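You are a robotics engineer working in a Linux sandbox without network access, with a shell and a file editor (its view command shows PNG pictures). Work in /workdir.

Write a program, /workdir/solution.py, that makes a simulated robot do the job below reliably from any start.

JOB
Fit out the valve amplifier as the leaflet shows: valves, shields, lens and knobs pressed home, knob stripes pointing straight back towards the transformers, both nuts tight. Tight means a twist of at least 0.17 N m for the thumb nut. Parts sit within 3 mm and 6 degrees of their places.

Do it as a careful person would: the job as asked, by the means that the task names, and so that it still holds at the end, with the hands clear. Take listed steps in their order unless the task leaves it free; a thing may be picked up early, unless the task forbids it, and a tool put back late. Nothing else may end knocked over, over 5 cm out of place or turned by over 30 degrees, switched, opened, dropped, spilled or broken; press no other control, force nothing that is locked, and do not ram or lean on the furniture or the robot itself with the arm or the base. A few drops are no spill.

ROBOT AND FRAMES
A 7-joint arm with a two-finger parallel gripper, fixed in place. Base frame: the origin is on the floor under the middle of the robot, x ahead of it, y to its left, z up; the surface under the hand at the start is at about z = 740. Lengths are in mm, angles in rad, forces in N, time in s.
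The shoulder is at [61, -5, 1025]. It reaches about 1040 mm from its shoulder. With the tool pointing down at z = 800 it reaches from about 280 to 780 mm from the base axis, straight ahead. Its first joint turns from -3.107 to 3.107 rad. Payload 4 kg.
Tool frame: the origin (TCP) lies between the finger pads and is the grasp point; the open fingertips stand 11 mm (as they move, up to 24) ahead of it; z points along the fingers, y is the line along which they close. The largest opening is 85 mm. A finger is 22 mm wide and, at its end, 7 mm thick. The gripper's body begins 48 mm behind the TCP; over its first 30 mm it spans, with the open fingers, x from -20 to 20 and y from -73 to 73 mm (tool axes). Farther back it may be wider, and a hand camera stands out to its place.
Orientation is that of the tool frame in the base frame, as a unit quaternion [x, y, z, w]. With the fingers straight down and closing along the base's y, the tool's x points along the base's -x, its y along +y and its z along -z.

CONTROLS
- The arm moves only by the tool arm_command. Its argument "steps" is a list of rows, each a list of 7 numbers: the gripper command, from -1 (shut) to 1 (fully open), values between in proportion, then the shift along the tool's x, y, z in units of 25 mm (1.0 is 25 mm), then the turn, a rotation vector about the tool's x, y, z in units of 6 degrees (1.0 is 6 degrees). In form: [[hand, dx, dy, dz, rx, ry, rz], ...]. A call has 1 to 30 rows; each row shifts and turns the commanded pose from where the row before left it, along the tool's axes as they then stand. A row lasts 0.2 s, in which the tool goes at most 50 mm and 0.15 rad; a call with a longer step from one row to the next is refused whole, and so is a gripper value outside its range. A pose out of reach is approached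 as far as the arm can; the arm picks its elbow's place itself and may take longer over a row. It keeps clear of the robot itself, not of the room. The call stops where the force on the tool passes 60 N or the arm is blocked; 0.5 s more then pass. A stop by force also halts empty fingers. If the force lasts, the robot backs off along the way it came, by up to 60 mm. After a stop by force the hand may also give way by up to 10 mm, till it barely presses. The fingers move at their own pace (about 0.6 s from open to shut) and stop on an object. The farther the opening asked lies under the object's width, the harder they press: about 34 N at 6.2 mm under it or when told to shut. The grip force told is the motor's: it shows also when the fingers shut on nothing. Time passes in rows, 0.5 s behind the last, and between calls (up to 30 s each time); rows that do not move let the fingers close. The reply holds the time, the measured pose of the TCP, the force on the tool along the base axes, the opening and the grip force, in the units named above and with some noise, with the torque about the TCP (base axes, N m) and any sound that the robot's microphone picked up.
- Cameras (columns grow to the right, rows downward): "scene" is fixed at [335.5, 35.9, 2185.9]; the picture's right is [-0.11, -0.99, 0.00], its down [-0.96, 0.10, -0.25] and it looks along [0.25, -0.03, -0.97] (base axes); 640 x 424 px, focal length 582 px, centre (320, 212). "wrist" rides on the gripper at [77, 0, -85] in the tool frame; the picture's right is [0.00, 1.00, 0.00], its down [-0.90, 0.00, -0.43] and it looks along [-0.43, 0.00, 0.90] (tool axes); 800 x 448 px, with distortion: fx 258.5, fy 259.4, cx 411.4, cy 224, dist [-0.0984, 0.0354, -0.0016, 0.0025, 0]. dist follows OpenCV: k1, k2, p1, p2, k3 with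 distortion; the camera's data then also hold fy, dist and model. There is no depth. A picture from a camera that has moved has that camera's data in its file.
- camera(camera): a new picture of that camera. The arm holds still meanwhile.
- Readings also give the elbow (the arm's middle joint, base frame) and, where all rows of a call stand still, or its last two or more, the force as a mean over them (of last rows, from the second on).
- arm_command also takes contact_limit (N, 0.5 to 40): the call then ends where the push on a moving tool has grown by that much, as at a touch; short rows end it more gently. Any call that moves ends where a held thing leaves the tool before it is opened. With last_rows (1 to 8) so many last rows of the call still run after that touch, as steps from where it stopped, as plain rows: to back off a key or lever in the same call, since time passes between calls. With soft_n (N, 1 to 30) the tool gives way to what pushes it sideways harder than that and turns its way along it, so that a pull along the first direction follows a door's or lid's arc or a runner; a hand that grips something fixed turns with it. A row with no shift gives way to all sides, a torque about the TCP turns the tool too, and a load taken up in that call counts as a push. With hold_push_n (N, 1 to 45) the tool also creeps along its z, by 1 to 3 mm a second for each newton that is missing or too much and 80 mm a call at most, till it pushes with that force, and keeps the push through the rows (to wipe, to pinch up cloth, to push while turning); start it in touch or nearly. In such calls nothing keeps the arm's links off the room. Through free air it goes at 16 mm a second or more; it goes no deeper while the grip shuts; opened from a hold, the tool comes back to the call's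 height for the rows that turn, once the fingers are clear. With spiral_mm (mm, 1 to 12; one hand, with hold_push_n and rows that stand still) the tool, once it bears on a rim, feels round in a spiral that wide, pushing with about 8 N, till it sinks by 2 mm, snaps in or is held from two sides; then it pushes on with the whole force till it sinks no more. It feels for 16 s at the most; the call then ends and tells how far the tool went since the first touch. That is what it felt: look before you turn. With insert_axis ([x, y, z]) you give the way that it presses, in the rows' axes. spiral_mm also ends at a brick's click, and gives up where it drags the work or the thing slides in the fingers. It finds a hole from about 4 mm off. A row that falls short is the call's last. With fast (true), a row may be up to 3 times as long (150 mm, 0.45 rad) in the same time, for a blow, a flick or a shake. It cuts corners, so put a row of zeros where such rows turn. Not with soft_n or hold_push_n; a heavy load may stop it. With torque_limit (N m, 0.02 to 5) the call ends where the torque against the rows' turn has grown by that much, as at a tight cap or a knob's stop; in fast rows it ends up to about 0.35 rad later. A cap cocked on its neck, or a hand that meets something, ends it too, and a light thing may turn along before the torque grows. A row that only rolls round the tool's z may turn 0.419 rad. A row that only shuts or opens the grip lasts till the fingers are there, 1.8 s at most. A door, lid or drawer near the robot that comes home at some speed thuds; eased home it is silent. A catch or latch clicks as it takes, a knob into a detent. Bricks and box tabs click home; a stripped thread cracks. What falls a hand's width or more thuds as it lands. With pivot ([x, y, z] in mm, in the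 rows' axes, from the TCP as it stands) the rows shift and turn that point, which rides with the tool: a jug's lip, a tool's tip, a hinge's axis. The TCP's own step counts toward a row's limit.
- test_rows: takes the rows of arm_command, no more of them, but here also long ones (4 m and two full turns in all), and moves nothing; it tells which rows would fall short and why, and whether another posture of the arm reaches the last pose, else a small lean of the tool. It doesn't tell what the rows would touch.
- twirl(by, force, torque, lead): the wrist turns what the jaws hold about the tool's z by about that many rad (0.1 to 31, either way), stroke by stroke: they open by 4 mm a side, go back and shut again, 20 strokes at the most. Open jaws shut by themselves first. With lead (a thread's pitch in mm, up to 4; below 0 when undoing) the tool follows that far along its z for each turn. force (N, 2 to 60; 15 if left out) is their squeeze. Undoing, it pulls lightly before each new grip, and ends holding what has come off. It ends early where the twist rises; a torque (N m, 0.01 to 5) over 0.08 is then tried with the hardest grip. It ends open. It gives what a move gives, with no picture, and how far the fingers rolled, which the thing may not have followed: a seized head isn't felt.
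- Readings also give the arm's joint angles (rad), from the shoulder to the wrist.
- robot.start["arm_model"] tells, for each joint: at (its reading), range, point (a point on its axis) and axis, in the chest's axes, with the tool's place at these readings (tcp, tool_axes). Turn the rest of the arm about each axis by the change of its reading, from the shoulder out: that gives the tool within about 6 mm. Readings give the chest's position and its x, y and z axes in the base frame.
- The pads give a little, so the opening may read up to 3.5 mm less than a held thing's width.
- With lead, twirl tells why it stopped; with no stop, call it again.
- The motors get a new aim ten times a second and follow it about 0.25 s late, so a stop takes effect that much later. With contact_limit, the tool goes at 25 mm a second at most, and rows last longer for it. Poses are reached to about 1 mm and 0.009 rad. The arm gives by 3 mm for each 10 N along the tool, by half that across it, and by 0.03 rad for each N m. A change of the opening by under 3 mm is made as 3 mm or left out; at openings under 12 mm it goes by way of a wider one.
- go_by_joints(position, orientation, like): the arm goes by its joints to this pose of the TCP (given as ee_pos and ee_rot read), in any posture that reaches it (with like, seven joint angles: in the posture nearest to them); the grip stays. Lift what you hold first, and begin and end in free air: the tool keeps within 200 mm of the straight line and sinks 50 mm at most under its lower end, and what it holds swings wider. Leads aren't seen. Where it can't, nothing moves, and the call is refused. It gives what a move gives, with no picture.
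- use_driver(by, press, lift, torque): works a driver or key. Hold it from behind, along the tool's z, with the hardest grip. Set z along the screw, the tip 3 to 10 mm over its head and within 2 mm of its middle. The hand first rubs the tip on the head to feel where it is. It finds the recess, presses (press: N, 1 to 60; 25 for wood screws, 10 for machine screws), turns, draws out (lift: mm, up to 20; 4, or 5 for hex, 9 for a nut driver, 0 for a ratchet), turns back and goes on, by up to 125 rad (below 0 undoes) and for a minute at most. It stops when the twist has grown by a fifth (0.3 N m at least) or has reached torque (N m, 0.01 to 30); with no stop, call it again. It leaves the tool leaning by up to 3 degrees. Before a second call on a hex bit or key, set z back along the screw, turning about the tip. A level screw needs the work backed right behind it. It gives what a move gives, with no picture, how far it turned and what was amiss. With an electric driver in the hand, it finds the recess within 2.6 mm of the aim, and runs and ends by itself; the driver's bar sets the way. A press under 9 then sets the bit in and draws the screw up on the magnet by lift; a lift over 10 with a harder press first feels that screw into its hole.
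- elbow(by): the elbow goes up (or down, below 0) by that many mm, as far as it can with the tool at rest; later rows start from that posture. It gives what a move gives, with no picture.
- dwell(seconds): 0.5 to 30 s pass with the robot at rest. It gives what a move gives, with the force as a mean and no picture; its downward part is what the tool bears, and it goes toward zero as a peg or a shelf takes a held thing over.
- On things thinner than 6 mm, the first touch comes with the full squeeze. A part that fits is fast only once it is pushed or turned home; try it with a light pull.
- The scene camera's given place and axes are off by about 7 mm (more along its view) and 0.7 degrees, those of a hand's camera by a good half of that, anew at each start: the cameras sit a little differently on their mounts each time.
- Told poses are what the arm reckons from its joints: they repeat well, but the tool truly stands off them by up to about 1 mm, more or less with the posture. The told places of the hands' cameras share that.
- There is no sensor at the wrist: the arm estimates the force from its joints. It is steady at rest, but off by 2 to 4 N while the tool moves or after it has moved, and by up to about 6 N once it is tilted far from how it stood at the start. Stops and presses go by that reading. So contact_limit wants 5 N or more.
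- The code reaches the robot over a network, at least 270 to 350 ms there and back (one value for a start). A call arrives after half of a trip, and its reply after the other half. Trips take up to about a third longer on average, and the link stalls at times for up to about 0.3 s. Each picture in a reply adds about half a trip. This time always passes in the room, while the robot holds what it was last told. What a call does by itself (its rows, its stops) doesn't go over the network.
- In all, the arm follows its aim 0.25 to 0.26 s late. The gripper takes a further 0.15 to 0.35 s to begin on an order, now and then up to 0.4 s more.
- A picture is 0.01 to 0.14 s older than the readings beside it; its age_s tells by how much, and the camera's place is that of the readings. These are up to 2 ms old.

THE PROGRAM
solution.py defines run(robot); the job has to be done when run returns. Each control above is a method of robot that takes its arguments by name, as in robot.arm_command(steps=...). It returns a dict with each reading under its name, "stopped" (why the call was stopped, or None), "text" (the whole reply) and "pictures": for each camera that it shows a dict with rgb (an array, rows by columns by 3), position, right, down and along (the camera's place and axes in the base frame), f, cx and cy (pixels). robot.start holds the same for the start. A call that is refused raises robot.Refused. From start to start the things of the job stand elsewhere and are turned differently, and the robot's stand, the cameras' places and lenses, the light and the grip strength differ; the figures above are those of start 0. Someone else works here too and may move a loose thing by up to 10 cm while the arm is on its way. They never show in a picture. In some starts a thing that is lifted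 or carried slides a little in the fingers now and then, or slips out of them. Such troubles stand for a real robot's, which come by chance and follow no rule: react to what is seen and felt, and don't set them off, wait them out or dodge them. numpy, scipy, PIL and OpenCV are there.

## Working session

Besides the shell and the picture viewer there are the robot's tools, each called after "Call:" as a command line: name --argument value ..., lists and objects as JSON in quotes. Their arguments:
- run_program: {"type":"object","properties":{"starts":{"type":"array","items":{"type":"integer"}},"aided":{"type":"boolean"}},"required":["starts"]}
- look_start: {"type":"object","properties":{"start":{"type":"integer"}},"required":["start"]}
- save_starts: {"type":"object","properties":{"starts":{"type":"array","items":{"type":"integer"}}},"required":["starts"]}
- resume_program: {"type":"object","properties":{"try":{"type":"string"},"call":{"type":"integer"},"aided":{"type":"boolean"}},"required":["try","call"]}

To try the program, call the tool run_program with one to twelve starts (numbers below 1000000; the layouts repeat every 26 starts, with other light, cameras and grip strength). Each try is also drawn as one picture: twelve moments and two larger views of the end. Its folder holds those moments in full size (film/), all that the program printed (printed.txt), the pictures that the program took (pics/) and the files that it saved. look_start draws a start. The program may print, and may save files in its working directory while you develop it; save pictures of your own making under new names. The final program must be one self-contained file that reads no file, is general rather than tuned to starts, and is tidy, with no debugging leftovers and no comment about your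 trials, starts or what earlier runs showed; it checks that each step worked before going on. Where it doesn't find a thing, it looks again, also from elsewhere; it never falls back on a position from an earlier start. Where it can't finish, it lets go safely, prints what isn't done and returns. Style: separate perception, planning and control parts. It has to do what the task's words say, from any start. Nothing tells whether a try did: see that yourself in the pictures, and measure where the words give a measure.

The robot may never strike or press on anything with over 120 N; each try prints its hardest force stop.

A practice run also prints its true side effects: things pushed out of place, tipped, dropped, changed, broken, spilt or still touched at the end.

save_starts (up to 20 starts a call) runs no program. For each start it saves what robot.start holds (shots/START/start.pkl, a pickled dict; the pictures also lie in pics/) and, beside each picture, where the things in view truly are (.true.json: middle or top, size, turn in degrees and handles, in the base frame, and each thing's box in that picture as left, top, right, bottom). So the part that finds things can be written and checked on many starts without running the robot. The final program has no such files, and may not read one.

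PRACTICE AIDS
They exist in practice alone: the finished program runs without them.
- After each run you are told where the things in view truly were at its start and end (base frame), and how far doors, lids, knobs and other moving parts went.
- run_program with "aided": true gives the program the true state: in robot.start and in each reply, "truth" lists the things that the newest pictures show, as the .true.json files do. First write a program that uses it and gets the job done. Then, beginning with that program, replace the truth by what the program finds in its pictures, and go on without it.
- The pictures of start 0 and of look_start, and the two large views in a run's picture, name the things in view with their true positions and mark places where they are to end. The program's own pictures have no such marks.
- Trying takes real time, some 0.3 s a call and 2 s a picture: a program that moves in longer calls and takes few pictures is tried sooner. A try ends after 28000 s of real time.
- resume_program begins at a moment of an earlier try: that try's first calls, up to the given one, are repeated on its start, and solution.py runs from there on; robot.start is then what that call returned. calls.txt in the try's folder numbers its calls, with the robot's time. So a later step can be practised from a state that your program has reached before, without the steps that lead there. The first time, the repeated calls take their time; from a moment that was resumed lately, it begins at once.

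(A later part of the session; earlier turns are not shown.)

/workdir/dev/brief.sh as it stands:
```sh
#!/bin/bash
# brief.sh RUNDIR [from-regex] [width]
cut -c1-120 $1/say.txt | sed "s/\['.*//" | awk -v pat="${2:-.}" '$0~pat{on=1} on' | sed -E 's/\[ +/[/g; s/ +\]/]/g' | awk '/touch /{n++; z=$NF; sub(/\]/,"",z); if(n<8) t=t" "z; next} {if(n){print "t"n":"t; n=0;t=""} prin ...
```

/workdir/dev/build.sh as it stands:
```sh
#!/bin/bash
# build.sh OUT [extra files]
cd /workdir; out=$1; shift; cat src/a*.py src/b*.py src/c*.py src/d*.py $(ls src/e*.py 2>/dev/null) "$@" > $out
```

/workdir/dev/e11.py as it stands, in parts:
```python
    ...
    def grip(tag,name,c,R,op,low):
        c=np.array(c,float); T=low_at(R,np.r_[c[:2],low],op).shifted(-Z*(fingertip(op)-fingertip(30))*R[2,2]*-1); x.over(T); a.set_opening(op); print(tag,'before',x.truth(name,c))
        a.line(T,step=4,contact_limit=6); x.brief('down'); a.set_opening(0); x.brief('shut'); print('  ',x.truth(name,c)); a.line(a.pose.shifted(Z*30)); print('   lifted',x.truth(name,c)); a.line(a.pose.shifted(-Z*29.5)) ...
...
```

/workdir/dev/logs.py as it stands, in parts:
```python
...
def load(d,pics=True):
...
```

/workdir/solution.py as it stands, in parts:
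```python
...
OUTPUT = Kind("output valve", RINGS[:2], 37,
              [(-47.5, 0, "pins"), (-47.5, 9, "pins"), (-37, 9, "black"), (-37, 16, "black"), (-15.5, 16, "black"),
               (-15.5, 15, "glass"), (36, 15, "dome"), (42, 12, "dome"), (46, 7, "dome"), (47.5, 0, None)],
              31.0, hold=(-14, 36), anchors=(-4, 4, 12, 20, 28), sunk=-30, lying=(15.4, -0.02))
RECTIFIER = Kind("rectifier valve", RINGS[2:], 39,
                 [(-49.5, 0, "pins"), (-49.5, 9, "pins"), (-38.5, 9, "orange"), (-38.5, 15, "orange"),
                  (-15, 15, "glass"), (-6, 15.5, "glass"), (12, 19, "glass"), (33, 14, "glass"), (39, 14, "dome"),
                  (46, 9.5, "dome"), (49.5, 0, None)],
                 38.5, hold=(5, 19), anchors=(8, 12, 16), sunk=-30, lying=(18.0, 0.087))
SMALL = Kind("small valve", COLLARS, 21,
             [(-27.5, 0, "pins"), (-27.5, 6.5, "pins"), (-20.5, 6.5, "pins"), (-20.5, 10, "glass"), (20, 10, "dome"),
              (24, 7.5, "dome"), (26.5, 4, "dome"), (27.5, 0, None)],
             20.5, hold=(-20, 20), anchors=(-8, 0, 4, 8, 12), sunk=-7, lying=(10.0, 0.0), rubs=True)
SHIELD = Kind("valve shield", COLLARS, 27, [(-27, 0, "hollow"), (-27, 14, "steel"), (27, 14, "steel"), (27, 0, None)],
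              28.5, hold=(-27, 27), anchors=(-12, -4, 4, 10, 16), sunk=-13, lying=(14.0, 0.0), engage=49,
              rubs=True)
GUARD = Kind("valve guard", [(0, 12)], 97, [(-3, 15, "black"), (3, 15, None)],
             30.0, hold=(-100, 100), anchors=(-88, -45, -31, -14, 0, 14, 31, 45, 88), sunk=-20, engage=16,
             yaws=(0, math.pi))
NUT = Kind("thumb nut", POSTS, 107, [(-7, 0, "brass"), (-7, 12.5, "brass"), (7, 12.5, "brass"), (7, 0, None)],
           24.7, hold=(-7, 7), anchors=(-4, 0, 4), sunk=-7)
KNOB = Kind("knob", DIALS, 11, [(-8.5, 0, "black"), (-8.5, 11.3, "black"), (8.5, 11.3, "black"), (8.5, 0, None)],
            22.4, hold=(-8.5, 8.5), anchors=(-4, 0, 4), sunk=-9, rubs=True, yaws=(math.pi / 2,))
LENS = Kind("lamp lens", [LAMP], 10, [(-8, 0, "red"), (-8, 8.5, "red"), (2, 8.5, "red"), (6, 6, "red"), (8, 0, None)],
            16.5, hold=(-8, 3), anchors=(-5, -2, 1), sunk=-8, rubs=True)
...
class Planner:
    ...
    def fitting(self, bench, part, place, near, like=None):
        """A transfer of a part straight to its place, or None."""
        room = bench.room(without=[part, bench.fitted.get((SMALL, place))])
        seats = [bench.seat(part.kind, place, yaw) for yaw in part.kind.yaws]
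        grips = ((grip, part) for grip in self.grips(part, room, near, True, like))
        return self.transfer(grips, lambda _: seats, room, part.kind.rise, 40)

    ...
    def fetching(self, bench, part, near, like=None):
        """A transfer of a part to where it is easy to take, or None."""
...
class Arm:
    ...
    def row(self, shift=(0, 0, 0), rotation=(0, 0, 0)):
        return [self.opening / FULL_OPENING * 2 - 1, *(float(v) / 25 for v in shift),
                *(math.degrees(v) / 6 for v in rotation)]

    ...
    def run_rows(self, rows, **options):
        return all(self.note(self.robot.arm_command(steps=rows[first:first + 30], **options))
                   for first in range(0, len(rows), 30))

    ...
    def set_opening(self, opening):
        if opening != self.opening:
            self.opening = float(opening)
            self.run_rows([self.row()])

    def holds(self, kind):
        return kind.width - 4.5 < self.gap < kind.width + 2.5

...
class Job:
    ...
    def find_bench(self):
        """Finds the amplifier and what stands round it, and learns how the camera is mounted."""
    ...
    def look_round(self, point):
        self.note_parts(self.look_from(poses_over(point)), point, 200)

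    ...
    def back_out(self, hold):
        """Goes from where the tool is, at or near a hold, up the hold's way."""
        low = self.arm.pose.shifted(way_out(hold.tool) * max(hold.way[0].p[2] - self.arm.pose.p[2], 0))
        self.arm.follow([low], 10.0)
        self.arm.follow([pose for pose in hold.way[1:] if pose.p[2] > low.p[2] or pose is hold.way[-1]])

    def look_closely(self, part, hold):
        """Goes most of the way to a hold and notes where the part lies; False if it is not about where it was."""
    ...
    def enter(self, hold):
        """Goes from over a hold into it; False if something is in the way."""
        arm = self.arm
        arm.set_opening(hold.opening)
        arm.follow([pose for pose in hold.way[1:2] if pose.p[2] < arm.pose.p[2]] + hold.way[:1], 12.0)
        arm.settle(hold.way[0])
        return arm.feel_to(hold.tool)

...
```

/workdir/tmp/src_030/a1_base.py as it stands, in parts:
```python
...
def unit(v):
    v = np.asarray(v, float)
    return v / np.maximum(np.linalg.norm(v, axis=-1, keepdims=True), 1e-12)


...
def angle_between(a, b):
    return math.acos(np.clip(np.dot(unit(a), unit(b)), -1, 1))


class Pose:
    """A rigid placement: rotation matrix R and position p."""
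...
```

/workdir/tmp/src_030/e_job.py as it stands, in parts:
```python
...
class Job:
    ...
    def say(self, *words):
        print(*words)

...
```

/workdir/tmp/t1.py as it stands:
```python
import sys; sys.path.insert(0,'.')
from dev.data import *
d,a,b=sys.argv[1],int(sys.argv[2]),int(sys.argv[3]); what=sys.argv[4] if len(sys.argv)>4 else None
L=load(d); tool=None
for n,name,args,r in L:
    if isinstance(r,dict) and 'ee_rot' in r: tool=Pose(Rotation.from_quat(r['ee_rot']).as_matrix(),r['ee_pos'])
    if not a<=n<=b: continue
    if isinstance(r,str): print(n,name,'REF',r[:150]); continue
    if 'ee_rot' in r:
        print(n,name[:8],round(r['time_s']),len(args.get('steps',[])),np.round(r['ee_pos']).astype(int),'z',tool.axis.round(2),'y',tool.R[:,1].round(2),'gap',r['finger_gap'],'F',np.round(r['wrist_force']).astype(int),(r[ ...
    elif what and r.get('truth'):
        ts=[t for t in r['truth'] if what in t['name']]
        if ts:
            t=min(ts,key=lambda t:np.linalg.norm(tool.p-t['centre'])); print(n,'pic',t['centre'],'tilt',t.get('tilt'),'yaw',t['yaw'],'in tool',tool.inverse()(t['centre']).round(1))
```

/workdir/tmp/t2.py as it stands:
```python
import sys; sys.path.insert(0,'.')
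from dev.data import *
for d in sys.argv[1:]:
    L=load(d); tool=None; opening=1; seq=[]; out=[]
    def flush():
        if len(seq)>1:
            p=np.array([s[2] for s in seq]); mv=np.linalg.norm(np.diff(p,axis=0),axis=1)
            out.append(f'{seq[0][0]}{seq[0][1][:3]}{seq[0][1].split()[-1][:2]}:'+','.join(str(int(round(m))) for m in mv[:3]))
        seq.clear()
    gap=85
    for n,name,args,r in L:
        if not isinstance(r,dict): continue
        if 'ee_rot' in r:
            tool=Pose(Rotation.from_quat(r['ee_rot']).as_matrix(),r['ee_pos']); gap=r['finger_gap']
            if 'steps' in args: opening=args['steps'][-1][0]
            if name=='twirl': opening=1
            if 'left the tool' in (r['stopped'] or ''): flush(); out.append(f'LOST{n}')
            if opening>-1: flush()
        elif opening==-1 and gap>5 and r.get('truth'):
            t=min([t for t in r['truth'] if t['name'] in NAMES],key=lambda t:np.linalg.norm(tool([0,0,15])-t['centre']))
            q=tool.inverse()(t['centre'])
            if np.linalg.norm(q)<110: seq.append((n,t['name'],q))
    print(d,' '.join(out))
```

```bash
cd /workdir; python tmp/t1.py runs/030_start10 113 124 rectifier | cut -c1-200; python tmp/t1.py runs/030_start5 420 426 nut| cut -c1-200;  python tmp/t1.py runs/030_start5 441 447 nut| cut -c1-200; python tmp/t1.py runs/030_start7 184 190 small| cut -c1-200; python tmp/t1.py runs/030_start1 345 383 shield | cut -c1-170
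```

```text
113 arm_comm 228 8 [663 313 771] z [ 0.16 -0.37 -0.92] y [-0.99 -0.1  -0.13] gap 53.1 F [1 0 1] 
114 arm_comm 230 1 [662 313 771] z [ 0.16 -0.37 -0.92] y [-0.99 -0.1  -0.13] gap 38.4 F [1 1 1] 
115 pic [666.0, 294.0, 758.0] tilt 85 yaw -174.0 in tool [12.6 -0.2 19. ]
116 arm_comm 232 3 [659 312 800] z [ 0.16 -0.37 -0.92] y [-0.99 -0.1  -0.13] gap 38.4 F [-2  1 -2] 
117 arm_comm 234 9 [657 310 925] z [ 0.15 -0.36 -0.92] y [-0.99 -0.1  -0.12] gap 0.0 F [1 0 2] stopped in row 6: the held thing left the tool; the commanded pose is 
118 arm_comm 236 1 [657 311 925] z [ 0.15 -0.37 -0.92] y [-0.99 -0.1  -0.12] gap 85.1 F [1 0 2] 
119 go_by_jo 243 0 [635 280 970] z [ 0.39  0.17 -0.9 ] y [ 0.4  -0.92  0.  ] gap 85.1 F [-1  0 -1] 
120 pic [695.0, 352.0, 758.0] tilt 85 yaw -20.0 in tool [-15.9 -41.9 227.6]
121 go_by_jo 247 0 [623 192 972] z [ 0.44  0.49 -0.75] y [ 0.38 -0.86 -0.33] gap 85.1 F [1 1 1] 
122 pic [695.0, 352.0, 758.0] tilt 85 yaw -20.0 in tool [-40.8 -39.4 270.8]
123 go_by_jo 252 0 [551 251 914] z [ 0.32  0.18 -0.93] y [ 0.43 -0.9  -0.02] gap 85.1 F [0 2 0] 
124 go_by_jo 255 0 [562 330 972] z [ 0.66  0.   -0.76] y [ 0.38 -0.86  0.33] gap 85.1 F [-3 -2  1] 
420 arm_comm 808 8 [ 370 -590  768] z [-0.08 -0.1  -0.99] y [-0.76  0.65  0.  ] gap 38.7 F [0 1 0] 
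421 arm_comm 810 1 [ 370 -590  768] z [-0.08 -0.1  -0.99] y [-0.76  0.65  0.  ] gap 24.9 F [0 0 0] 
423 arm_comm 812 3 [ 370 -589  798] z [-0.08 -0.1  -0.99] y [-0.76  0.65  0.  ] gap 24.9 F [0 0 0] 
424 arm_comm 814 9 [ 370 -588  972] z [-0.09 -0.1  -0.99] y [-0.75  0.66  0.  ] gap 0.0 F [ 0 -1 -1] stopped in row 8: the held thing left the tool; the commanded pose is  heard: thud
425 arm_comm 816 1 [ 370 -588  972] z [-0.09 -0.1  -0.99] y [-0.75  0.66  0.  ] gap 85.2 F [ 0 -1 -1] 
426 go_by_jo 821 0 [ 352 -562  971] z [ 0.23 -0.37 -0.9 ] y [-0.85 -0.53 -0.  ] gap 85.2 F [-1  1  1] 
441 arm_comm 853 1 [ 336 -587  767] z [-0.04 -0.12 -0.99] y [-0.94  0.34 -0.  ] gap 24.9 F [ 0  0 -1] 
443 arm_comm 855 4 [ 336 -587  797] z [-0.04 -0.12 -0.99] y [-0.94  0.34 -0.  ] gap 24.9 F [-1  0  0] 
444 arm_comm 858 10 [ 335 -587 1000] z [-0.04 -0.12 -0.99] y [-0.94  0.34 -0.  ] gap 0.0 F [0 1 1] stopped in row 10: the held thing left the tool; the commanded pose is heard: thud
445 arm_comm 860 1 [ 336 -587 1000] z [-0.04 -0.12 -0.99] y [-0.94  0.34 -0.  ] gap 84.9 F [0 1 0] 
446 go_by_jo 864 0 [ 320 -560  971] z [ 0.21 -0.38 -0.9 ] y [-0.87 -0.49 -0.  ] gap 85.2 F [0 2 1] 
184 arm_comm 349 1 [534 421 771] z [-0.39  0.1  -0.92] y [ 0.05 -0.99 -0.13] gap 20.5 F [ 3  2 -3] 
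185 pic [519.0, 423.0, 750.0] tilt 90 yaw 94.0 in tool [-5.9  0.2 25.7]
186 arm_comm 351 3 [535 417 801] z [-0.39  0.1  -0.92] y [ 0.05 -0.99 -0.13] gap 20.1 F [ 1  1 -2] 
187 arm_comm 352 9 [535 418 806] z [-0.39  0.1  -0.92] y [ 0.05 -0.99 -0.13] gap 0.0 F [ 1  1 -3] stopped in row 1: the held thing left the tool; the commanded pose is 
188 arm_comm 353 1 [535 418 806] z [-0.39  0.1  -0.92] y [ 0.05 -0.99 -0.13] gap 85.1 F [3 0 0] 
189 go_by_jo 357 0 [495 402 970] z [ 0.33  0.27 -0.9 ] y [ 0.63 -0.78 -0.  ] gap 85.1 F [ 2  0 -2] 
190 pic [525.0, 493.0, 750.0] tilt 90 yaw 90.0 in tool [-21.9 -51.9 233.6]
345 arm_comm 663 1 [495 258 768] z [-0.09 -0.6  -0.79] y [-0.99  0.15  0.  ] gap 28.4 F [ 1 -1  2] 
346 pic [493.0, 245.0, 754.0] tilt 90 yaw -9.0 in tool [ 2.  -0.1 19.8]
347 arm_comm 665 3 [495 258 797] z [-0.09 -0.6  -0.79] y [-0.99  0.15  0.01] gap 28.4 F [ 1 -2  0] 
348 arm_comm 668 10 [ 495  259 1001] z [-0.09 -0.61 -0.79] y [-0.99  0.15  0.  ] gap 28.4 F [ 0 -1 -1] 
349 pic [493.0, 246.0, 986.0] tilt 90 yaw 1.0 in tool [ 1.1  0.3 19.6]
350 go_by_jo 672 0 [569 139 932] z [-0.27  0.3  -0.92] y [-0.92  0.19  0.34] gap 28.4 F [ 0  1 -1] 
351 go_by_jo 675 0 [ 674 -114 1000] z [ 0.56  0.56 -0.61] y [-0.7   0.71  0.  ] gap 28.4 F [0 1 0] 
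352 pic [684.0, -103.0, 988.0] tilt 0 yaw -134.0 in tool [ 0.7  0.2 19. ]
353 arm_comm 678 5 [ 673 -114  891] z [ 0.56  0.57 -0.61] y [-0.71  0.7  -0.  ] gap 28.4 F [0 1 0] 
354 pic [683.0, -104.0, 878.0] tilt 0 yaw -133.0 in tool [ 1.9 -0.  19.2]
355 arm_comm 680 2 [ 673 -113  886] z [ 0.56  0.56 -0.61] y [-0.71  0.71  0.  ] gap 28.4 F [1 0 0] 
356 arm_comm 681 1 [ 674 -114  887] z [ 0.56  0.56 -0.61] y [-0.71  0.71  0.  ] gap 28.4 F [1 0 0] 
357 arm_comm 684 16 [ 674 -114  844] z [ 0.56  0.56 -0.61] y [-0.71  0.71 -0.  ] gap 28.4 F [-1  0  2] stopped in row 13: the force on the tool changed by as much as was 
358 arm_comm 686 1 [ 674 -114  844] z [ 0.56  0.56 -0.61] y [-0.71  0.71 -0.  ] gap 28.4 F [ 0 -1  5] 
359 arm_comm 687 1 [ 674 -114  844] z [ 0.56  0.56 -0.61] y [-0.71  0.71 -0.01] gap 28.4 F [ 0 -1 10] 
360 arm_comm 688 1 [ 674 -114  844] z [ 0.56  0.57 -0.6 ] y [-0.71  0.7  -0.  ] gap 28.4 F [-1 -2 13] 
361 arm_comm 689 1 [ 674 -114  844] z [ 0.56  0.56 -0.61] y [-0.71  0.7  -0.  ] gap 28.4 F [-1 -2 16] 
362 arm_comm 690 1 [ 674 -114  844] z [ 0.56  0.57 -0.61] y [-0.71  0.7  -0.  ] gap 28.4 F [-1  0  1] 
363 arm_comm 701 2 [ 673 -114  825] z [ 0.62  0.63 -0.47] y [-0.72  0.7  -0.01] gap 28.4 F [0 1 4] stopped in row 2: it sank and bears again, or is held from two sides; 
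364 arm_comm 703 5 [ 673 -115  886] z [ 0.56  0.56 -0.61] y [-0.71  0.71 -0.  ] gap 28.4 F [0 0 0] 
365 arm_comm 704 1 [ 673 -115  885] z [ 0.56  0.56 -0.61] y [-0.71  0.71 -0.  ] gap 28.4 F [0 0 0] 
366 arm_comm 706 16 [ 673 -115  876] z [ 0.56  0.56 -0.61] y [-0.71  0.71 -0.  ] gap 28.4 F [0 1 1] stopped in row 5: the force on the tool changed by as much as was aske
367 arm_comm 714 2 [ 671 -115  832] z [ 0.6   0.61 -0.52] y [-0.72  0.7  -0.01] gap 28.4 F [0 0 2] stopped in row 2: it sank and bears again, or is held from two sides; 
368 arm_comm 716 4 [ 674 -113  886] z [ 0.56  0.56 -0.61] y [-0.71  0.71  0.  ] gap 28.4 F [0 1 0] 
369 arm_comm 717 1 [ 675 -111  885] z [ 0.57  0.56 -0.61] y [-0.71  0.71 -0.01] gap 28.4 F [ 0  1 -1] 
370 arm_comm 721 16 [ 674 -112  835] z [ 0.56  0.56 -0.61] y [-0.71  0.71 -0.  ] gap 28.4 F [ 0 -1  2] stopped in row 15: the force on the tool changed by as much as was 
371 arm_comm 722 1 [ 675 -112  835] z [ 0.56  0.56 -0.61] y [-0.71  0.7   0.  ] gap 28.4 F [-1 -1  6] 
372 arm_comm 723 1 [ 675 -112  835] z [ 0.56  0.56 -0.61] y [-0.71  0.71  0.  ] gap 28.4 F [-6  0 11] 
373 arm_comm 724 1 [ 675 -112  835] z [ 0.56  0.57 -0.6 ] y [-0.71  0.71  0.  ] gap 28.4 F [-8  0 15] 
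374 arm_comm 726 1 [ 675 -112  834] z [ 0.56  0.57 -0.6 ] y [-0.71  0.7  -0.  ] gap 28.4 F [-9  0 20] 
375 arm_comm 727 1 [ 676 -112  823] z [ 0.56  0.56 -0.62] y [-0.71  0.71  0.  ] gap 28.4 F [-1  1  5] 
376 arm_comm 728 1 [ 676 -112  822] z [ 0.57  0.56 -0.61] y [-0.71  0.71 -0.01] gap 28.4 F [-1  2 10] 
377 arm_comm 729 1 [ 676 -112  822] z [ 0.56  0.56 -0.61] y [-0.71  0.71 -0.  ] gap 28.4 F [-2  0 15] 
378 arm_comm 730 1 [ 676 -112  822] z [ 0.56  0.56 -0.61] y [-0.71  0.71 -0.01] gap 28.4 F [-2  0 18] 
379 arm_comm 731 1 [ 676 -113  822] z [ 0.56  0.57 -0.61] y [-0.71  0.7   0.  ] gap 28.4 F [ 0 -1 22] 
380 arm_comm 732 1 [ 675 -113  821] z [ 0.57  0.56 -0.6 ] y [-0.71  0.71  0.  ] gap 28.4 F [ 0  0 24]  heard: snap
381 arm_comm 733 1 [ 675 -113  821] z [ 0.57  0.57 -0.6 ] y [-0.71  0.71  0.  ] gap 28.4 F [0 0 3] 
382 arm_comm 735 1 [ 675 -113  821] z [ 0.56  0.56 -0.61] y [-0.7   0.71  0.01] gap 43.2 F [ 0 -1  0] 
383 arm_comm 737 8 [ 676 -113  892] z [ 0.56  0.56 -0.61] y [-0.71  0.71  0.01] gap 43.2 F [-1  1 -1] 
```

```bash
cd /workdir; ls runs | tr '\n' ' '; for d in runs/01[89]* runs/02*; do [ -f $d/log.pkl ] && python tmp/t2.py $d 2>/dev/null | grep -E "LOST|[:,][4-9](,| |$)" | cut -c1-330; done; for s in 5 23 10; do echo == $s; dev/brief.sh runs/030_start$s . 230 | grep -v -E "^[0-9]+ (knob|lamp)" | sed -E 's/twirl \[[^]]*\] /w/g' ; done
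```

```text
002_start1 004_start0 005_start0 006_start3 007_start3 008_start3 009_start3 010_start7 011_start7 012_start3 013_start17 013_start2 013_start23 013_start24 014_start0 014_start1 014_start10 014_start11 014_start2 014_start3 014_start4 014_start5 014_start6 014_start7 014_start8 014_start9 015_start2 015_start5 016_start12 016_start13 016_start14 016_start15 016_start16 016_start17 016_start18 017_start19 017_start20 017_start21 017_start22 017_start23 017_start24 017_start25 018_start20 019_start14 019_start7 020_start0 020_start14 020_start23 020_start7 021_start14 022_start14 023_start14 024_start14 025_start14 026_start14 027_start14 028_start0 028_start1 028_start10 028_start13 028_start17 028_start2 028_start23 028_start5 028_start7 028_start8 029_start13 030_start0 030_start1 030_start10 030_start2 030_start23 030_start5 030_start7 030_start8 runs/019_start7 45outva:1,1,1 73outva:1,3,4 112outva:1,1,1 138recva:1,1 164recva:1,1 189recva:1,1 214recva:1,1 240recva:1,1 266recva:1,2 292recva:1,1 LOST319 339recva:0,1 365recva:1,1 390recva:1,0 416recva:0,1 442recva:1,1 468recva:1,0
runs/028_start1 45valgu:1,2,0 102thunu:1 133ampkn:1,1,1 167ampkn:1,1,1 314ampkn:1,1,1 347ampkn:1,1,1 462ampkn:2,1,1 LOST497 517ampkn:0,1,1 548lamle:0,1,1
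runs/028_start7 46valgu:2,3,1 257ampkn:1,1,0 377ampkn:1,1,1 410ampkn:1,1,1 443ampkn:1,1,1 LOST563 581ampkn:1,1,1 610ampkn:0,1,1 638lamle:1,1,1 757lamle:1,1,1
== 5
35 output valve (0, 12) fit [381. -140.] 5.1;seen 0.85 0.9 1;gap 0.2;t1: 8.2;p-0.3T
68 output valve fetch [838. 172.] 2.3;seen 0.83 2.8 3;gap 0.2;laid [0.6 0.8 -1.1]
89 output valve (-62, 12) fit [395. 341.] 5.1;seen 0.88 1.4 0;gap -0.1;t1: 9.7;p1.3T
125 rectifier valve (62, 12) fit [683. 169.] 6.2;seen 0.81 0.5 1;gap -0.1;t1: 8.7;p-0.T
159 small valve (45, -42) fit [446. 135.] 4.8;seen 0.79 1.2 0;gap -0.1;t1: 7.5;p0.7T
192 small valve (-15, -42) fit [439. -233.] 6.8;seen 0.78 1.3 0;gap -0.1;207 refused [-1.3 0.6 -0.8 2. -2. 0. 1.1] [-1. 0.6 -0. 2. -1.6 1.1 -0.6];t1: 7.;p-1.2T
225 small valve (-75, -42) fit [862. 115.] 5.4;seen 0.81 1.9 1;gap -0.1;242 refused [0.3 1. 0. 0.6 0.2 1.1 -0.6] [0.2 0.5 0. 2. 1.5 1. 0.8];t1: 6.2;p-1.7T
259 valve shield (45, -42) fit [451. -158.] 5.7;seen 0.82 0.6 2;gap 0.0;t1: 10.9;p11.F;287 spiral [0.9 0.2 -1.8] True
291 valve shield fetch [713. -47.] 2.9;seen 0.76 1.8 0;gap -0.6;laid [0.5 -0.7 -1.5]
316 valve shield (-15, -42) fit [395. -339.] 5.2;seen 0.80 2.1 3;gap 0.0;t1: 11.9;p-0.T
350 valve shield (-75, -42) fit [759. 26.] 7.0;seen 0.87 0.5 2;gap -0.9;366 refused [0.3 1. 0.2 0.5 0.3 1.7 -2.2] [0.2 0.6 -0. 1.8 1.3 1.2 0.7];t1: 0.4;p-1.3T
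383 valve guard (0, 12) fit [690. -614.] 3.0;seen 0.74 2.1 0;gap 0.0;t1: 3.5;p3.5F
412 thumb nut (112, 12) fit [369. -589.] 3.3;seen 0.88 0.7 0;gap 0.2;424 lost 0.0 [370. -588. 972.]
432 thumb nut (112, 12) fit [335. -588.] 3.3;seen 0.90 0.1 0;gap 0.2;444 lost 0.0 [335. -587. 1000.]
452 thumb nut (112, 12) fit [334. -589.] 3.3;seen 0.90 0.1 0;gap 0.2;t1: 6.;p5.9F;w0 ;w0 ;w0 ;w0 ;w0 ;w0
500 thumb nut (-112, 12) fit [609. -523.] 3.3;seen 0.88 0.6 0;gap 0.2;t1: 6.9;p6.9F;w0 ;w0 ;w0 ;w0 ;w0 ;twirl [-0.4 -0.3 -1.5

== 23
35 output valve fetch [766. 450.] 2.6;seen 0.83 1.7 2;gap 0.6;laid [-1.1 -0.3 -1.1]
56 output valve (0, 12) fit [505. -404.] 4.0;seen 0.76 1.0 3;gap 0.3;t1: 8.4;p-0.T
90 output valve shove [795. 224.] [14. 4. 0.] True;seen 0.78 2.8 2;100 shoved [0.2 0.3 -9.5]
110 output valve fetch [812. 229.] 4.0;seen 0.86 0.8 1;gap 0.3;laid [0.4 0.1 -2.2]
130 output valve (-62, 12) fit [505. -404.] 4.5;seen 0.81 4.8 0;gap -0.3;t1: 9.;p0.2T
164 rectifier valve (62, 12) fit [592. 451.] 6.9;seen 0.82 1.0 0;gap 0.4;t1: 9.;p-0.8T
201 small valve (45, -42) fit [741. 248.] 2.5;seen 0.69 5.8 2;gap -0.5;t1: 4.5;p-3.5F;t1: -3.4;p-3.4F;t1: 2.7;p-3.2F;t1: -3.5;p-3.4F;t1: -3.5;p-3.5F;t1: -3.3;p-3.4F;laid [-0.6 0.4 -1.6]
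327 small valve (45, -42) fit [511. -398.] 4.5;seen 0.84 0.4 0;gap -0.5;t1: 8.5;p0.4T
360 small valve fetch [875. 225.] 5.7;seen 0.80 0.4 2;gap -0.5;laid [0.1 0.2 -1.9]
382 small valve (-15, -42) fit [495. 196.] 5.4;seen 0.84 4.3 0;gap -0.2;398 refused [0.1 0.3 -0. 1.7 -0.4 1.1 1.5] [-0.6 1. -0.1 1. -1. 1.6 -1.1];t1: 11.6;p0.T
419 small valve shove [640. 232.] [-14. 5. 0.] True;seen 0.74 1.3 7;429 shoved [0.4 -0.6 0.2]
439 small valve (-75, -42) fit [622. 237.] 6.3;seen 0.76 1.1 1;gap -0.2;t1: 7.5;p-0.4T
470 valve shield (45, -42) fit [539. 316.] 4.8;seen 0.81 6.4 13;gap -0.1;t1: 12.4;p12.4F;501 spiral [-0. 0.4 -0.2] True
505 valve shield fetch [837. 353.] 6.0;seen 0.84 0.3 2;gap -1.0;laid [-1.4 0.4 -1.7]
534 valve shield (-15, -42) fit [485. 331.] 3.5;seen 0.83 0.4 1;gap -1.0;t1: 12.9;p12.7F;560 spiral [-0. 0.3 0.6] True
564 valve shield (-75, -42) fit [882. 289.] 4.8;seen 0.87 0.3 178;570 plan lost
572 valve shield fetch [882. 289.] 4.2;seen 0.76 0.7 2;gap -0.1;laid [-0.2 -0.2 -0.8]
593 valve shield (-75, -42) fit [495. 216.] 4.7;seen 0.83 10.9 1;gap -1.0;t1: 0.8;p-0.7T
625 valve guard (0, 12) fit [778. -267.] 3.2;seen 0.87 1.9 0;gap 0.4;t1: 0.3;p0.3F
654 thumb nut (112, 12) fit [492. -183.] 3.9;seen 0.89 0.4 0;gap -0.3;t1: 5.3;p5.3F;w0 ;w0 ;w0 ;w0 ;w0 ;w0 ;twirl
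703 thumb nut (-112, 12) fit [586. -220.] 3.0;seen 0.84 0.4 0;gap -0.3;t1: 6.2;p6.1F;w0 ;w0 ;w0 ;w0 ;w0 ;twirl [0.8 0.2 -0.5]

== 10
36 output valve (-62, 12) fit [540. -10.] 6.5;seen 0.77 2.6 2;gap 0.5;t1: 8.9;p1.T
69 output valve (0, 12) fit [762. 117.] 5.5;seen 0.76 3.1 2;gap 0.5;t1: 8.2;p1.9T
104 rectifier valve (62, 12) fit [665. 294.] 6.0;seen 0.77 0.5 0;gap -0.1;117 lost 0.0 [657. 310. 925.]
125 rectifier valve fetch [696. 352.] 4.3;seen 0.69 0.6 1;gap 0.4;laid [-0.5 -0. -1.3]
145 rectifier valve (62, 12) fit [455. 365.] 5.9;seen 0.81 0.4 0;gap 0.4;161 refused [1.2 0.7 0.2 1.2 0.5 1.5 -2.] [0.1 0.7 0. 1.4 0.9 1.3 1.1];t1: 10.5;p1.5T
180 small valve (-75, -42) fit [573. 82.] 5.3;seen 0.75 2.0 1;gap 0.0;t1: 10.8;p10.F;209 spiral [2. 2.1 -5.2] True
213 small valve fetch [721. 2.] 3.1;seen 0.74 4.8 1;gap 0.0;laid [-0.4 0.4 -1.6]
235 small valve (-15, -42) fit [455. 365.] 4.7;seen 0.78 3.7 0;gap 0.0;t1: 7.2;p0.3T
269 small valve fetch [729. 280.] 2.4;seen 0.79 3.0 1;gap 0.0;laid [-0. -0.1 2.4]
290 small valve (45, -42) fit [455. 365.] 5.1;seen 0.84 4.0 0;gap -0.5;t1: 7.;p0.2T
322 valve shield (-75, -42) fit [500. 97.] 4.3;seen 0.81 1.1 1;gap -0.2;337 refused [0.8 0.7 0.2 1.4 0.7 1.6 -2.3] [0.1 1. 0. 0.5 0.7 1.7 1.5];t1: 0.5;p-0.4T
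357 valve shield fetch [831. 21.] 2.5;seen 0.73 3.1 0;gap -0.2;laid [0.2 0.2 0.]
378 valve shield (-15, -42) fit [495. 205.] 4.1;seen 0.74 2.3 0;gap -0.9;t1: 12.;p0.1T
414 valve shield fetch [846. 101.] 3.8;seen 0.87 0.9 2;gap -0.9;laid [0.9 -0.7 -1.9]
435 valve shield (45, -42) fit [495. 205.] 4.0;seen 0.81 3.8 1;gap -0.9;t1: 11.3;p11.1F;462 spiral [-0.2 0.2 10.8] False;t1: 10.9;466 spiral [0.5 1.2 -2.9] True
470 valve guard (0, 12) fit [824. -479.] 4.5;seen 0.86 2.7 0;gap 0.4;t1: 2.8;p2.9F
499 thumb nut (-112, 12) fit [569. -447.] 4.2;seen 0.89 0.8 0;gap 0.1;t1: 6.;p6.F;w0 ;w0 ;w0 ;w0 ;w0 ;w0 ;twirl [
549 thumb nut (112, 12) fit [702. -397.] 3.4;seen 0.87 1.7 0;gap -0.3;t1: 7.3;p7.3F;w0 ;w0 ;w0 ;w0 ;w0 ;twirl [0.6 -0.7 -1.5]
```

```bash
cd /workdir; cat > tmp/t3.py <<'E'
import sys; sys.path.insert(0,'.')
from dev.data import *
import re
for d in sys.argv[1:]:
    L=load(d); R={n:(name,a,r) for n,name,a,r in L}; tool={}; cur=None
    for n,name,a,r in L:
        if isinstance(r,dict) and 'ee_rot' in r: cur=Pose(Rotation.from_quat(r['ee_rot']).as_matrix(),r['ee_pos'])
        tool[n]=cur
    lines=open(d+'/say.txt').read().splitlines()
    amp=[t for n,_,_,r in L if isinstance(r,dict) and r.get('truth') for t in r['truth'] if 'valve amplifier' in t['name']][0]
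    for i,l in enumerate(lines):
        m=re.match(r'(\d+) ([a-z ]+) \((-?\d+), (-?\d+)\) fit',l)
        if not m or m[2] not in ('output valve','rectifier valve','small valve','valve shield'): continue
        rest=list(itertools.takewhile(lambda x:x.split(' ',1)[1].startswith(' '),lines[i+1:-1]))
        t=[x for x in rest if ' touch [' in x]
        if not t: continue
        n=int(t[0].split()[0]); pics=[c for c in range(int(m[1]),n) if R[c][0]=='camera']
        after=[c for c in range(n,n+400) if c in R and R[c][0]=='camera'][0]
        f=lambda c,p:min([t for t in R[c][2]['truth'] if t['name']==m[2]] or [dict(centre=[0,0,0],tilt=0)],key=lambda t:np.linalg.norm(p-t['centre']))
        h=f(pics[-1],tool[pics[-1]]([0,0,15])); e=f(after,np.array(h['centre'])-[0,0,30])
        tl=tool[pics[-1]]; tt=tool[n]
        miss=np.array(h['centre'])-e['centre']+(tt.p-tl.p); y=unit(tl.R[:,1]*[1,1,0]); x=np.cross(y,Z); x*=np.sign(x@tl.axis)
        print(d[-2:],m[2][:7],m[1],'slant',round(math.degrees(angle_between(tl.axis,-Z))),'miss ahead %.1f side %.1f'%(miss@x,miss@y),'tilt',h['tilt'],'-> z',e['centre'][2],'tilt',e['tilt'],'tries',len(t),'spirals',sum('spiral' in x for x in rest))
E
python tmp/t3.py runs/030_start* | sort -k2,3 -s
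```

```text
t2 output  102 slant 31 miss ahead 0.2 side 0.7 tilt 1 -> z 829.0 tilt 0 tries 1 spirals 0
23 output  130 slant 61 miss ahead -0.6 side 0.6 tilt 1 -> z 829.0 tilt 1 tries 1 spirals 0
t0 output  35 slant 62 miss ahead -0.5 side -0.4 tilt 1 -> z 829.0 tilt 1 tries 1 spirals 0
t1 output  35 slant 54 miss ahead 1.3 side 1.2 tilt 1 -> z 829.0 tilt 1 tries 1 spirals 0
t5 output  35 slant 54 miss ahead -0.5 side 0.5 tilt 1 -> z 829.0 tilt 1 tries 1 spirals 0
t7 output  35 slant 61 miss ahead 0.6 side -0.3 tilt 1 -> z 829.0 tilt 1 tries 2 spirals 0
t8 output  35 slant 32 miss ahead -1.1 side -0.1 tilt 1 -> z 829.0 tilt 3 tries 1 spirals 0
10 output  36 slant 69 miss ahead 0.7 side 0.2 tilt 1 -> z 829.0 tilt 1 tries 1 spirals 0
t2 output  38 slant 31 miss ahead 0.6 side 0.1 tilt 1 -> z 829.0 tilt 1 tries 1 spirals 0
23 output  56 slant 31 miss ahead 0.6 side -0.5 tilt 1 -> z 829.0 tilt 1 tries 1 spirals 0
10 output  69 slant 69 miss ahead 0.9 side 1.1 tilt 1 -> z 829.0 tilt 2 tries 1 spirals 0
t8 output  71 slant 61 miss ahead -0.5 side 0.6 tilt 1 -> z 829.0 tilt 1 tries 1 spirals 0
t7 output  74 slant 54 miss ahead 1.0 side -0.5 tilt 1 -> z 829.0 tilt 0 tries 1 spirals 0
t5 output  89 slant 31 miss ahead 0.6 side 0.3 tilt 1 -> z 829.0 tilt 1 tries 1 spirals 0
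t0 output  92 slant 54 miss ahead -1.2 side 0.1 tilt 1 -> z 829.0 tilt 3 tries 1 spirals 0
t1 output  92 slant 31 miss ahead 1.0 side 1.4 tilt 1 -> z 829.0 tilt 0 tries 1 spirals 0
t7 rectifi 108 slant 48 miss ahead -0.5 side -0.7 tilt 0 -> z 831.0 tilt 0 tries 1 spirals 0
t5 rectifi 125 slant 63 miss ahead -0.2 side -0.5 tilt 1 -> z 831.0 tilt 0 tries 1 spirals 0
t0 rectifi 126 slant 48 miss ahead 15.2 side 3.8 tilt 2 -> z 989.0 tilt 94 tries 32 spirals 0
t1 rectifi 126 slant 48 miss ahead 0.6 side -0.6 tilt 1 -> z 831.0 tilt 1 tries 1 spirals 0
t8 rectifi 128 slant 40 miss ahead -0.5 side -0.3 tilt 0 -> z 831.0 tilt 1 tries 1 spirals 0
10 rectifi 145 slant 47 miss ahead -0.7 side 0.4 tilt 1 -> z 831.0 tilt 0 tries 1 spirals 0
t2 rectifi 158 slant 47 miss ahead -0.1 side -1.8 tilt 1 -> z 831.0 tilt 0 tries 1 spirals 0
23 rectifi 164 slant 40 miss ahead 0.6 side -1.7 tilt 1 -> z 831.0 tilt 2 tries 1 spirals 0
t0 rectifi 333 slant 25 miss ahead -0.7 side -0.6 tilt 0 -> z 831.0 tilt 0 tries 1 spirals 0
t0 small v 366 slant 30 miss ahead -0.5 side 0.0 tilt 1 -> z 813.0 tilt 0 tries 1 spirals 0
t0 small v 400 slant 68 miss ahead -0.2 side -0.3 tilt 1 -> z 813.0 tilt 0 tries 1 spirals 0
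t0 small v 461 slant 30 miss ahead 0.5 side 0.7 tilt 0 -> z 813.0 tilt 0 tries 1 spirals 0
t1 small v 183 slant 45 miss ahead 0.5 side -0.7 tilt 1 -> z 813.0 tilt 0 tries 1 spirals 0
t1 small v 237 slant 30 miss ahead 0.5 side -0.9 tilt 1 -> z 813.0 tilt 1 tries 1 spirals 0
t1 small v 301 slant 30 miss ahead -0.3 side -0.2 tilt 1 -> z 813.0 tilt 4 tries 1 spirals 0
10 small v 180 slant 67 miss ahead 1.8 side -0.9 tilt 1 -> z 813.0 tilt 0 tries 1 spirals 1
10 small v 235 slant 30 miss ahead 0.3 side -1.3 tilt 1 -> z 813.0 tilt 0 tries 1 spirals 0
10 small v 290 slant 30 miss ahead -0.5 side -0.5 tilt 0 -> z 813.0 tilt 0 tries 1 spirals 0
t2 small v 193 slant 45 miss ahead 1.5 side -1.1 tilt 0 -> z 813.0 tilt 2 tries 1 spirals 0
t2 small v 227 slant 68 miss ahead -0.0 side -0.1 tilt 1 -> z 813.0 tilt 0 tries 1 spirals 0
t2 small v 259 slant 3 miss ahead -2.0 side -0.2 tilt 6 -> z 813.0 tilt 4 tries 1 spirals 1
23 small v 201 slant 28 miss ahead -1.7 side 0.4 tilt 4 -> z 992.0 tilt 8 tries 6 spirals 0
23 small v 327 slant 38 miss ahead -0.7 side 0.7 tilt 1 -> z 813.0 tilt 1 tries 1 spirals 0
23 small v 382 slant 68 miss ahead 1.0 side 0.2 tilt 1 -> z 813.0 tilt 0 tries 1 spirals 0
23 small v 439 slant 68 miss ahead 0.8 side 0.4 tilt 1 -> z 813.0 tilt 0 tries 1 spirals 0
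t5 small v 159 slant 45 miss ahead 1.1 side 0.7 tilt 0 -> z 813.0 tilt 0 tries 1 spirals 0
t5 small v 192 slant 68 miss ahead 0.6 side 1.2 tilt 0 -> z 813.0 tilt 0 tries 1 spirals 0
t5 small v 225 slant 60 miss ahead 0.5 side -0.5 tilt 0 -> z 813.0 tilt 2 tries 1 spirals 0
t7 small v 142 slant 68 miss ahead -0.0 side -0.4 tilt 0 -> z 813.0 tilt 0 tries 1 spirals 0
t7 small v 214 slant 30 miss ahead -0.3 side -0.1 tilt 1 -> z 813.0 tilt 0 tries 1 spirals 0
t7 small v 267 slant 30 miss ahead -0.7 side 0.0 tilt 0 -> z 813.0 tilt 0 tries 1 spirals 0
t8 small v 163 slant 60 miss ahead 0.1 side 0.5 tilt 1 -> z 813.0 tilt 1 tries 1 spirals 0
t8 small v 218 slant 68 miss ahead -0.8 side -0.7 tilt 0 -> z 813.0 tilt 3 tries 1 spirals 0
t8 small v 275 slant 67 miss ahead -1.8 side 0.7 tilt 0 -> z 813.0 tilt 2 tries 1 spirals 0
t0 valve s 494 slant 67 miss ahead 0.3 side -0.4 tilt 0 -> z 819.0 tilt 0 tries 1 spirals 0
t0 valve s 548 slant 30 miss ahead 0.5 side 0.7 tilt 1 -> z 819.0 tilt 0 tries 1 spirals 0
t0 valve s 612 slant 52 miss ahead 0.4 side -0.0 tilt 1 -> z 819.0 tilt 0 tries 1 spirals 0
t1 valve s 334 slant 53 miss ahead 1.6 side -0.4 tilt 0 -> z 819.0 tilt 0 tries 3 spirals 2
10 valve s 322 slant 38 miss ahead 1.1 side -0.1 tilt 1 -> z 819.0 tilt 0 tries 1 spirals 0
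10 valve s 378 slant 30 miss ahead -0.5 side -1.7 tilt 1 -> z 819.0 tilt 0 tries 1 spirals 0
10 valve s 435 slant 60 miss ahead 0.6 side -1.5 tilt 1 -> z 819.0 tilt 0 tries 2 spirals 2
t2 valve s 289 slant 45 miss ahead -3.5 side 0.1 tilt 1 -> z 819.0 tilt 0 tries 1 spirals 1
t2 valve s 320 slant 60 miss ahead -1.4 side -0.8 tilt 1 -> z 819.0 tilt 0 tries 1 spirals 1
t2 valve s 372 slant 53 miss ahead -0.5 side -1.0 tilt 0 -> z 819.0 tilt 0 tries 2 spirals 2
23 valve s 470 slant 38 miss ahead -0.5 side -0.3 tilt 0 -> z 819.0 tilt 0 tries 1 spirals 1
23 valve s 534 slant 30 miss ahead -1.4 side -0.1 tilt 0 -> z 819.0 tilt 0 tries 1 spirals 1
23 valve s 593 slant 53 miss ahead 0.5 side -0.3 tilt 0 -> z 819.0 tilt 0 tries 1 spirals 0
t5 valve s 259 slant 68 miss ahead -0.8 side 0.5 tilt 0 -> z 819.0 tilt 0 tries 1 spirals 1
t5 valve s 316 slant 45 miss ahead -2.2 side 0.3 tilt 1 -> z 819.0 tilt 0 tries 1 spirals 0
t5 valve s 350 slant 67 miss ahead -0.3 side -0.0 tilt 1 -> z 819.0 tilt 0 tries 1 spirals 0
t7 valve s 300 slant 30 miss ahead -1.6 side -1.6 tilt 0 -> z 819.0 tilt 0 tries 1 spirals 1
t7 valve s 353 slant 30 miss ahead -0.3 side -0.2 tilt 1 -> z 819.0 tilt 0 tries 1 spirals 0
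t7 valve s 387 slant 38 miss ahead 1.0 side -1.3 tilt 2 -> z 819.0 tilt 0 tries 1 spirals 1
t8 valve s 309 slant 45 miss ahead 0.7 side 0.6 tilt 1 -> z 819.0 tilt 0 tries 3 spirals 3
t8 valve s 369 slant 30 miss ahead 0.5 side -0.1 tilt 2 -> z 819.0 tilt 0 tries 1 spirals 0
t8 valve s 401 slant 60 miss ahead 0.7 side 0.4 tilt 0 -> z 819.0 tilt 0 tries 1 spirals 0
```

```bash
cd /workdir; python tmp/t1.py runs/030_start0 135 156 rectifier | cut -c1-150; grep -n -A42 "126 rectifier" runs/030_start0/say.txt | cut -d- -f2- | tr -s ' ' | tr '\n' ';'; python tmp/t1.py runs/030_start0 342 362 rectifier | cut -c1-150
```

```text
135 arm_comm 307 1 [538 102 770] z [ 0.3   0.54 -0.79] y [ 0.78 -0.61 -0.12] gap 38.5 F [-1  1  2] 
136 pic [553.0, 122.0, 758.0] tilt 85 yaw -40.0 in tool [12.2  0.4 25.2]
137 arm_comm 309 3 [541 100 800] z [ 0.3   0.54 -0.79] y [ 0.78 -0.61 -0.12] gap 38.5 F [0 2 1] 
138 arm_comm 312 10 [ 542   98 1001] z [ 0.3   0.54 -0.79] y [ 0.78 -0.61 -0.12] gap 38.5 F [0 2 0] 
139 pic [557.0, 119.0, 988.0] tilt 85 yaw -40.0 in tool [12.5  0.7 25.5]
140 go_by_jo 317 0 [573 -58 930] z [ 0.3  -0.07 -0.95] y [0.93 0.23 0.27] gap 38.5 F [-1  1  0] 
141 go_by_jo 321 0 [ 732  -61 1000] z [ 0.72 -0.16 -0.68] y [0.23 0.97 0.  ] gap 38.5 F [ 0  1 -1] 
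142 pic [742.0, -63.0, 974.0] tilt 3 yaw 84.0 in tool [12.1 -0.1 25.2]
143 arm_comm 323 6 [733 -62 879] z [ 0.72 -0.17 -0.67] y [ 0.23  0.97 -0.  ] gap 38.5 F [0 2 1] 
144 pic [743.0, -64.0, 853.0] tilt 2 yaw 84.0 in tool [12.1  0.2 25.4]
145 arm_comm 325 2 [732 -61 873] z [ 0.72 -0.16 -0.68] y [0.23 0.97 0.  ] gap 38.5 F [0 1 2] 
146 arm_comm 326 1 [732 -60 874] z [ 0.72 -0.17 -0.67] y [ 0.23  0.97 -0.01] gap 38.5 F [0 0 1] 
147 arm_comm 328 7 [732 -62 867] z [ 0.72 -0.17 -0.67] y [ 0.23  0.97 -0.  ] gap 38.5 F [1 0 1] stopped in row 5: the force on the tool changed by as 
148 arm_comm 329 1 [733 -62 867] z [ 0.72 -0.17 -0.68] y [0.23 0.97 0.  ] gap 38.5 F [-1 -1  5] 
149 arm_comm 330 1 [733 -62 867] z [ 0.72 -0.17 -0.67] y [ 0.23  0.97 -0.  ] gap 38.5 F [-1 -1  8] 
150 arm_comm 331 1 [732 -61 867] z [ 0.72 -0.17 -0.67] y [ 0.23  0.97 -0.  ] gap 38.5 F [-1 -2 11] 
151 arm_comm 332 1 [733 -61 867] z [ 0.72 -0.17 -0.67] y [ 0.23  0.97 -0.  ] gap 38.5 F [-2 -2 14] 
152 arm_comm 333 1 [733 -60 868] z [ 0.72 -0.17 -0.68] y [ 0.23  0.97 -0.  ] gap 38.5 F [0 0 2] 
153 arm_comm 334 2 [731 -61 873] z [ 0.72 -0.17 -0.67] y [ 0.23  0.97 -0.  ] gap 38.5 F [-1  1  0] 
154 arm_comm 335 1 [730 -60 874] z [ 0.72 -0.17 -0.67] y [ 0.23  0.97 -0.  ] gap 38.5 F [-1  0  0] 
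155 arm_comm 337 7 [730 -61 868] z [ 0.72 -0.17 -0.68] y [ 0.23  0.97 -0.  ] gap 38.5 F [-2  1  2] stopped in row 4: the force on the tool changed by 
156 arm_comm 338 2 [734 -61 874] z [ 0.72 -0.16 -0.68] y [0.23 0.97 0.01] gap 38.5 F [0 1 1] 
17:126 rectifier valve (62, 12) fit [552. 122.] 7.1;131 seen 0.78 moved 0.8 2;135 gap 0.0 off [ 0.1 0.3 -0. ];147 touch [ 0.1 -0.6 10.6];151 push 13 -0.1;152 press [ 0.4 0.9 11. ] False;155 touch [-1.9 0.3 11.1];158 touch [ 2.1 -0.8 10.8];161 touch [-0.6 -1. 11. ];164 touch [ 0.4 1.8 11. ];167 touch [ 0.9 -1. 10.6];169 touch [ 1.5 0.9 11.3];172 touch [-1. -0.1 10.8];175 touch [-1.6 0.5 10.8];178 touch [ 2.1 -1.4 10.1];181 touch [-0.7 -0.6 10.7];184 touch [-0.1 1.3 10.9];186 touch [ 1.1 -1.7 10.5];189 touch [ 1.9 1. 10.6];192 touch [-2.8 -0.4 11. ];194 touch [-2.2 1.8 11.2];197 touch [ 3.1 -1.7 10.1];200 touch [ 3.4 0.5 10.1];203 touch [-2.4 0.5 11. ];206 touch [ 3.9 -0.5 10.1];209 touch [ 0.1 -2.9 10.6];212 touch [ 1.5 2.8 10.6];215 touch [-2.1 -2.7 10.5];218 touch [-0. 3.4 10.6];221 touch [ 1.7 -3. 9.8];225 push 13 0.0;226 press [ 1.6 -3.9 10.1] False;229 touch [3.2 2.3 9.9];232 touch [-4.5 0.1 9.6];235 touch [-3.6 3.1 9.3];237 touch [ 4.1 -3.3 8.7];253 push 14 37.1;254 press [ 4.2 -1.7 -28.4] False;257 touch [ 4.2 -0.1 -8.3];273 push 26 28.4;274 press [ 5.1 -3.2 -36.1] False;277 touch [-5.2 0.4 -8.7];293 push 24 26.1;342 arm_comm 606 8 [455 183 764] z [-0.76  0.41 -0.5 ] y [ 0.47  0.88 -0.  ] gap 52.5 F [0 1 0] 
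343 arm_comm 608 1 [455 183 764] z [-0.77  0.4  -0.5 ] y [ 0.47  0.88 -0.  ] gap 38.7 F [0 0 0] 
344 pic [437.0, 193.0, 758.0] tilt 85 yaw 59.0 in tool [ 5.4  0.4 20.6]
345 arm_comm 610 4 [455 183 794] z [-0.76  0.41 -0.5 ] y [0.47 0.88 0.  ] gap 38.7 F [ 1  0 -2] 
346 arm_comm 612 9 [ 454  185 1000] z [-0.77  0.4  -0.5 ] y [ 0.47  0.88 -0.  ] gap 38.7 F [-1  1 -3] 
347 pic [435.0, 194.0, 995.0] tilt 85 yaw 59.0 in tool [ 6.  -0.4 20.6]
348 go_by_jo 615 0 [599  85 913] z [-0.39  0.11 -0.91] y [ 0.8   0.53 -0.28] gap 38.7 F [0 3 0] 
349 go_by_jo 617 0 [ 740  -59 1000] z [ 0.06 -0.42 -0.91] y [ 0.99  0.15 -0.  ] gap 38.7 F [2 0 1] 
350 pic [741.0, -63.0, 979.0] tilt 0 yaw -19.0 in tool [ 5.2  0.1 20.9]
351 arm_comm 620 6 [742 -59 874] z [ 0.07 -0.42 -0.91] y [0.99 0.16 0.  ] gap 38.7 F [ 0  0 -1] 
352 pic [742.0, -63.0, 853.0] tilt 0 yaw -19.0 in tool [ 5.5 -0.8 20.9]
353 arm_comm 622 2 [741 -59 869] z [ 0.06 -0.42 -0.91] y [ 0.99  0.15 -0.  ] gap 38.7 F [-1  0 -2] 
354 arm_comm 624 7 [742 -59 861] z [ 0.06 -0.42 -0.91] y [ 0.99  0.15 -0.  ] gap 38.7 F [0 1 0] stopped in row 5: the force on the tool changed by as 
355 arm_comm 625 1 [741 -60 860] z [ 0.07 -0.42 -0.91] y [0.99 0.16 0.  ] gap 38.7 F [-1  1  4] 
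356 arm_comm 626 1 [741 -60 860] z [ 0.07 -0.42 -0.91] y [0.99 0.15 0.  ] gap 38.7 F [-2  0  6] 
357 arm_comm 627 1 [742 -59 858] z [ 0.06 -0.42 -0.9 ] y [ 0.99  0.15 -0.01] gap 38.7 F [-1 -1  6] 
358 arm_comm 628 1 [741 -59 858] z [ 0.07 -0.41 -0.91] y [0.99 0.15 0.  ] gap 38.7 F [-3 -1 10] 
359 arm_comm 629 1 [741 -59 857] z [ 0.07 -0.42 -0.91] y [0.99 0.15 0.  ] gap 38.7 F [-4 -1 13] 
360 arm_comm 630 1 [742 -59 856] z [ 0.06 -0.42 -0.9 ] y [ 0.99  0.15 -0.01] gap 38.7 F [-5  0 17] 
361 arm_comm 631 1 [742 -60 852] z [ 0.07 -0.42 -0.91] y [0.99 0.15 0.  ] gap 38.7 F [-3 -1 15]  heard: snap
362 arm_comm 632 1 [742 -60 852] z [ 0.07 -0.41 -0.91] y [0.99 0.15 0.01] gap 38.7 F [ 2 -1 -1] 
```

```bash
cd /workdir; cat dev/exp.sh; ls dev; cat > dev/drops.py <<'E'


import random as _random
def _run(self):
    self.find_bench(); arm, bench = self.arm, self.bench
    _random.seed(int(bench.amp.p[0]*100))
    for kind in [KNOB,NUT,LENS,SHIELD,GUARD,SMALL,KNOB,LENS,NUT,OUTPUT,RECTIFIER,SHIELD,GUARD,LENS]:
        for part in [p for p in bench.loose if p.kind is kind]:
            if part not in bench.loose: continue
            plan = self.planner.fitting(bench, part, kind.places[0], arm.joints) or self.planner.fetching(bench, part, arm.joints)
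            if not plan or plan.grip.cost > 8 or not self.look_closely(part, plan.grip): continue
            plan = self.planner.fitting(bench, part, kind.places[0], arm.joints, plan.grip.tool) or plan
            if self.enter(plan.grip):
                arm.set_opening(0)
                rows = [r for a, b in itertools.pairwise([arm.pose, *plan.grip.way]) for r in arm.rows(a, b, 25.0)]
                k = _random.randint(1, len(rows) - 1)
                arm.opening = kind.width + 5
                for r in rows[k:]: r[0] = arm.row()[0]
                ok = arm.holds(kind)
                arm.run_rows(rows)
                self.say("drop", kind.name, part.pose.p.round(), k, len(rows), ok)
            self.back_out(plan.grip) if arm.pose.p[2] < 990 else None
            self.look_round(part.pose.p)
Job.run = _run
DEV_LIMIT = 1700
E
dev/build.sh solution.py dev/drops.py dev/wrap.py; python -c "import solution"
```

```text
#!/bin/bash
# exp.sh FILE : library + experiment as solution.py
cd /workdir; cat src/a*.py src/b*.py src/c*.py src/d*.py src/e*.py dev/x1.py "$1" dev/wrap.py > solution.py; python -c "import solution"
arm7.py
base0.py
brief.sh
build.sh
cam0.py
data.py
e1.py
e10.py
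e11.py
e12.py
e13.py
e14.py
e15.py
e2.py
e3.py
e4.py
e5.py
e6.py
e7.py
e8.py
e9.py
exp.sh
half2.py
kin0.py
knobs.py
logs.py
m1.py
m2.py
m3.py
m4.py
mont.py
rec.py
rec2.py
wrap.py
x0.py
x1.py
```

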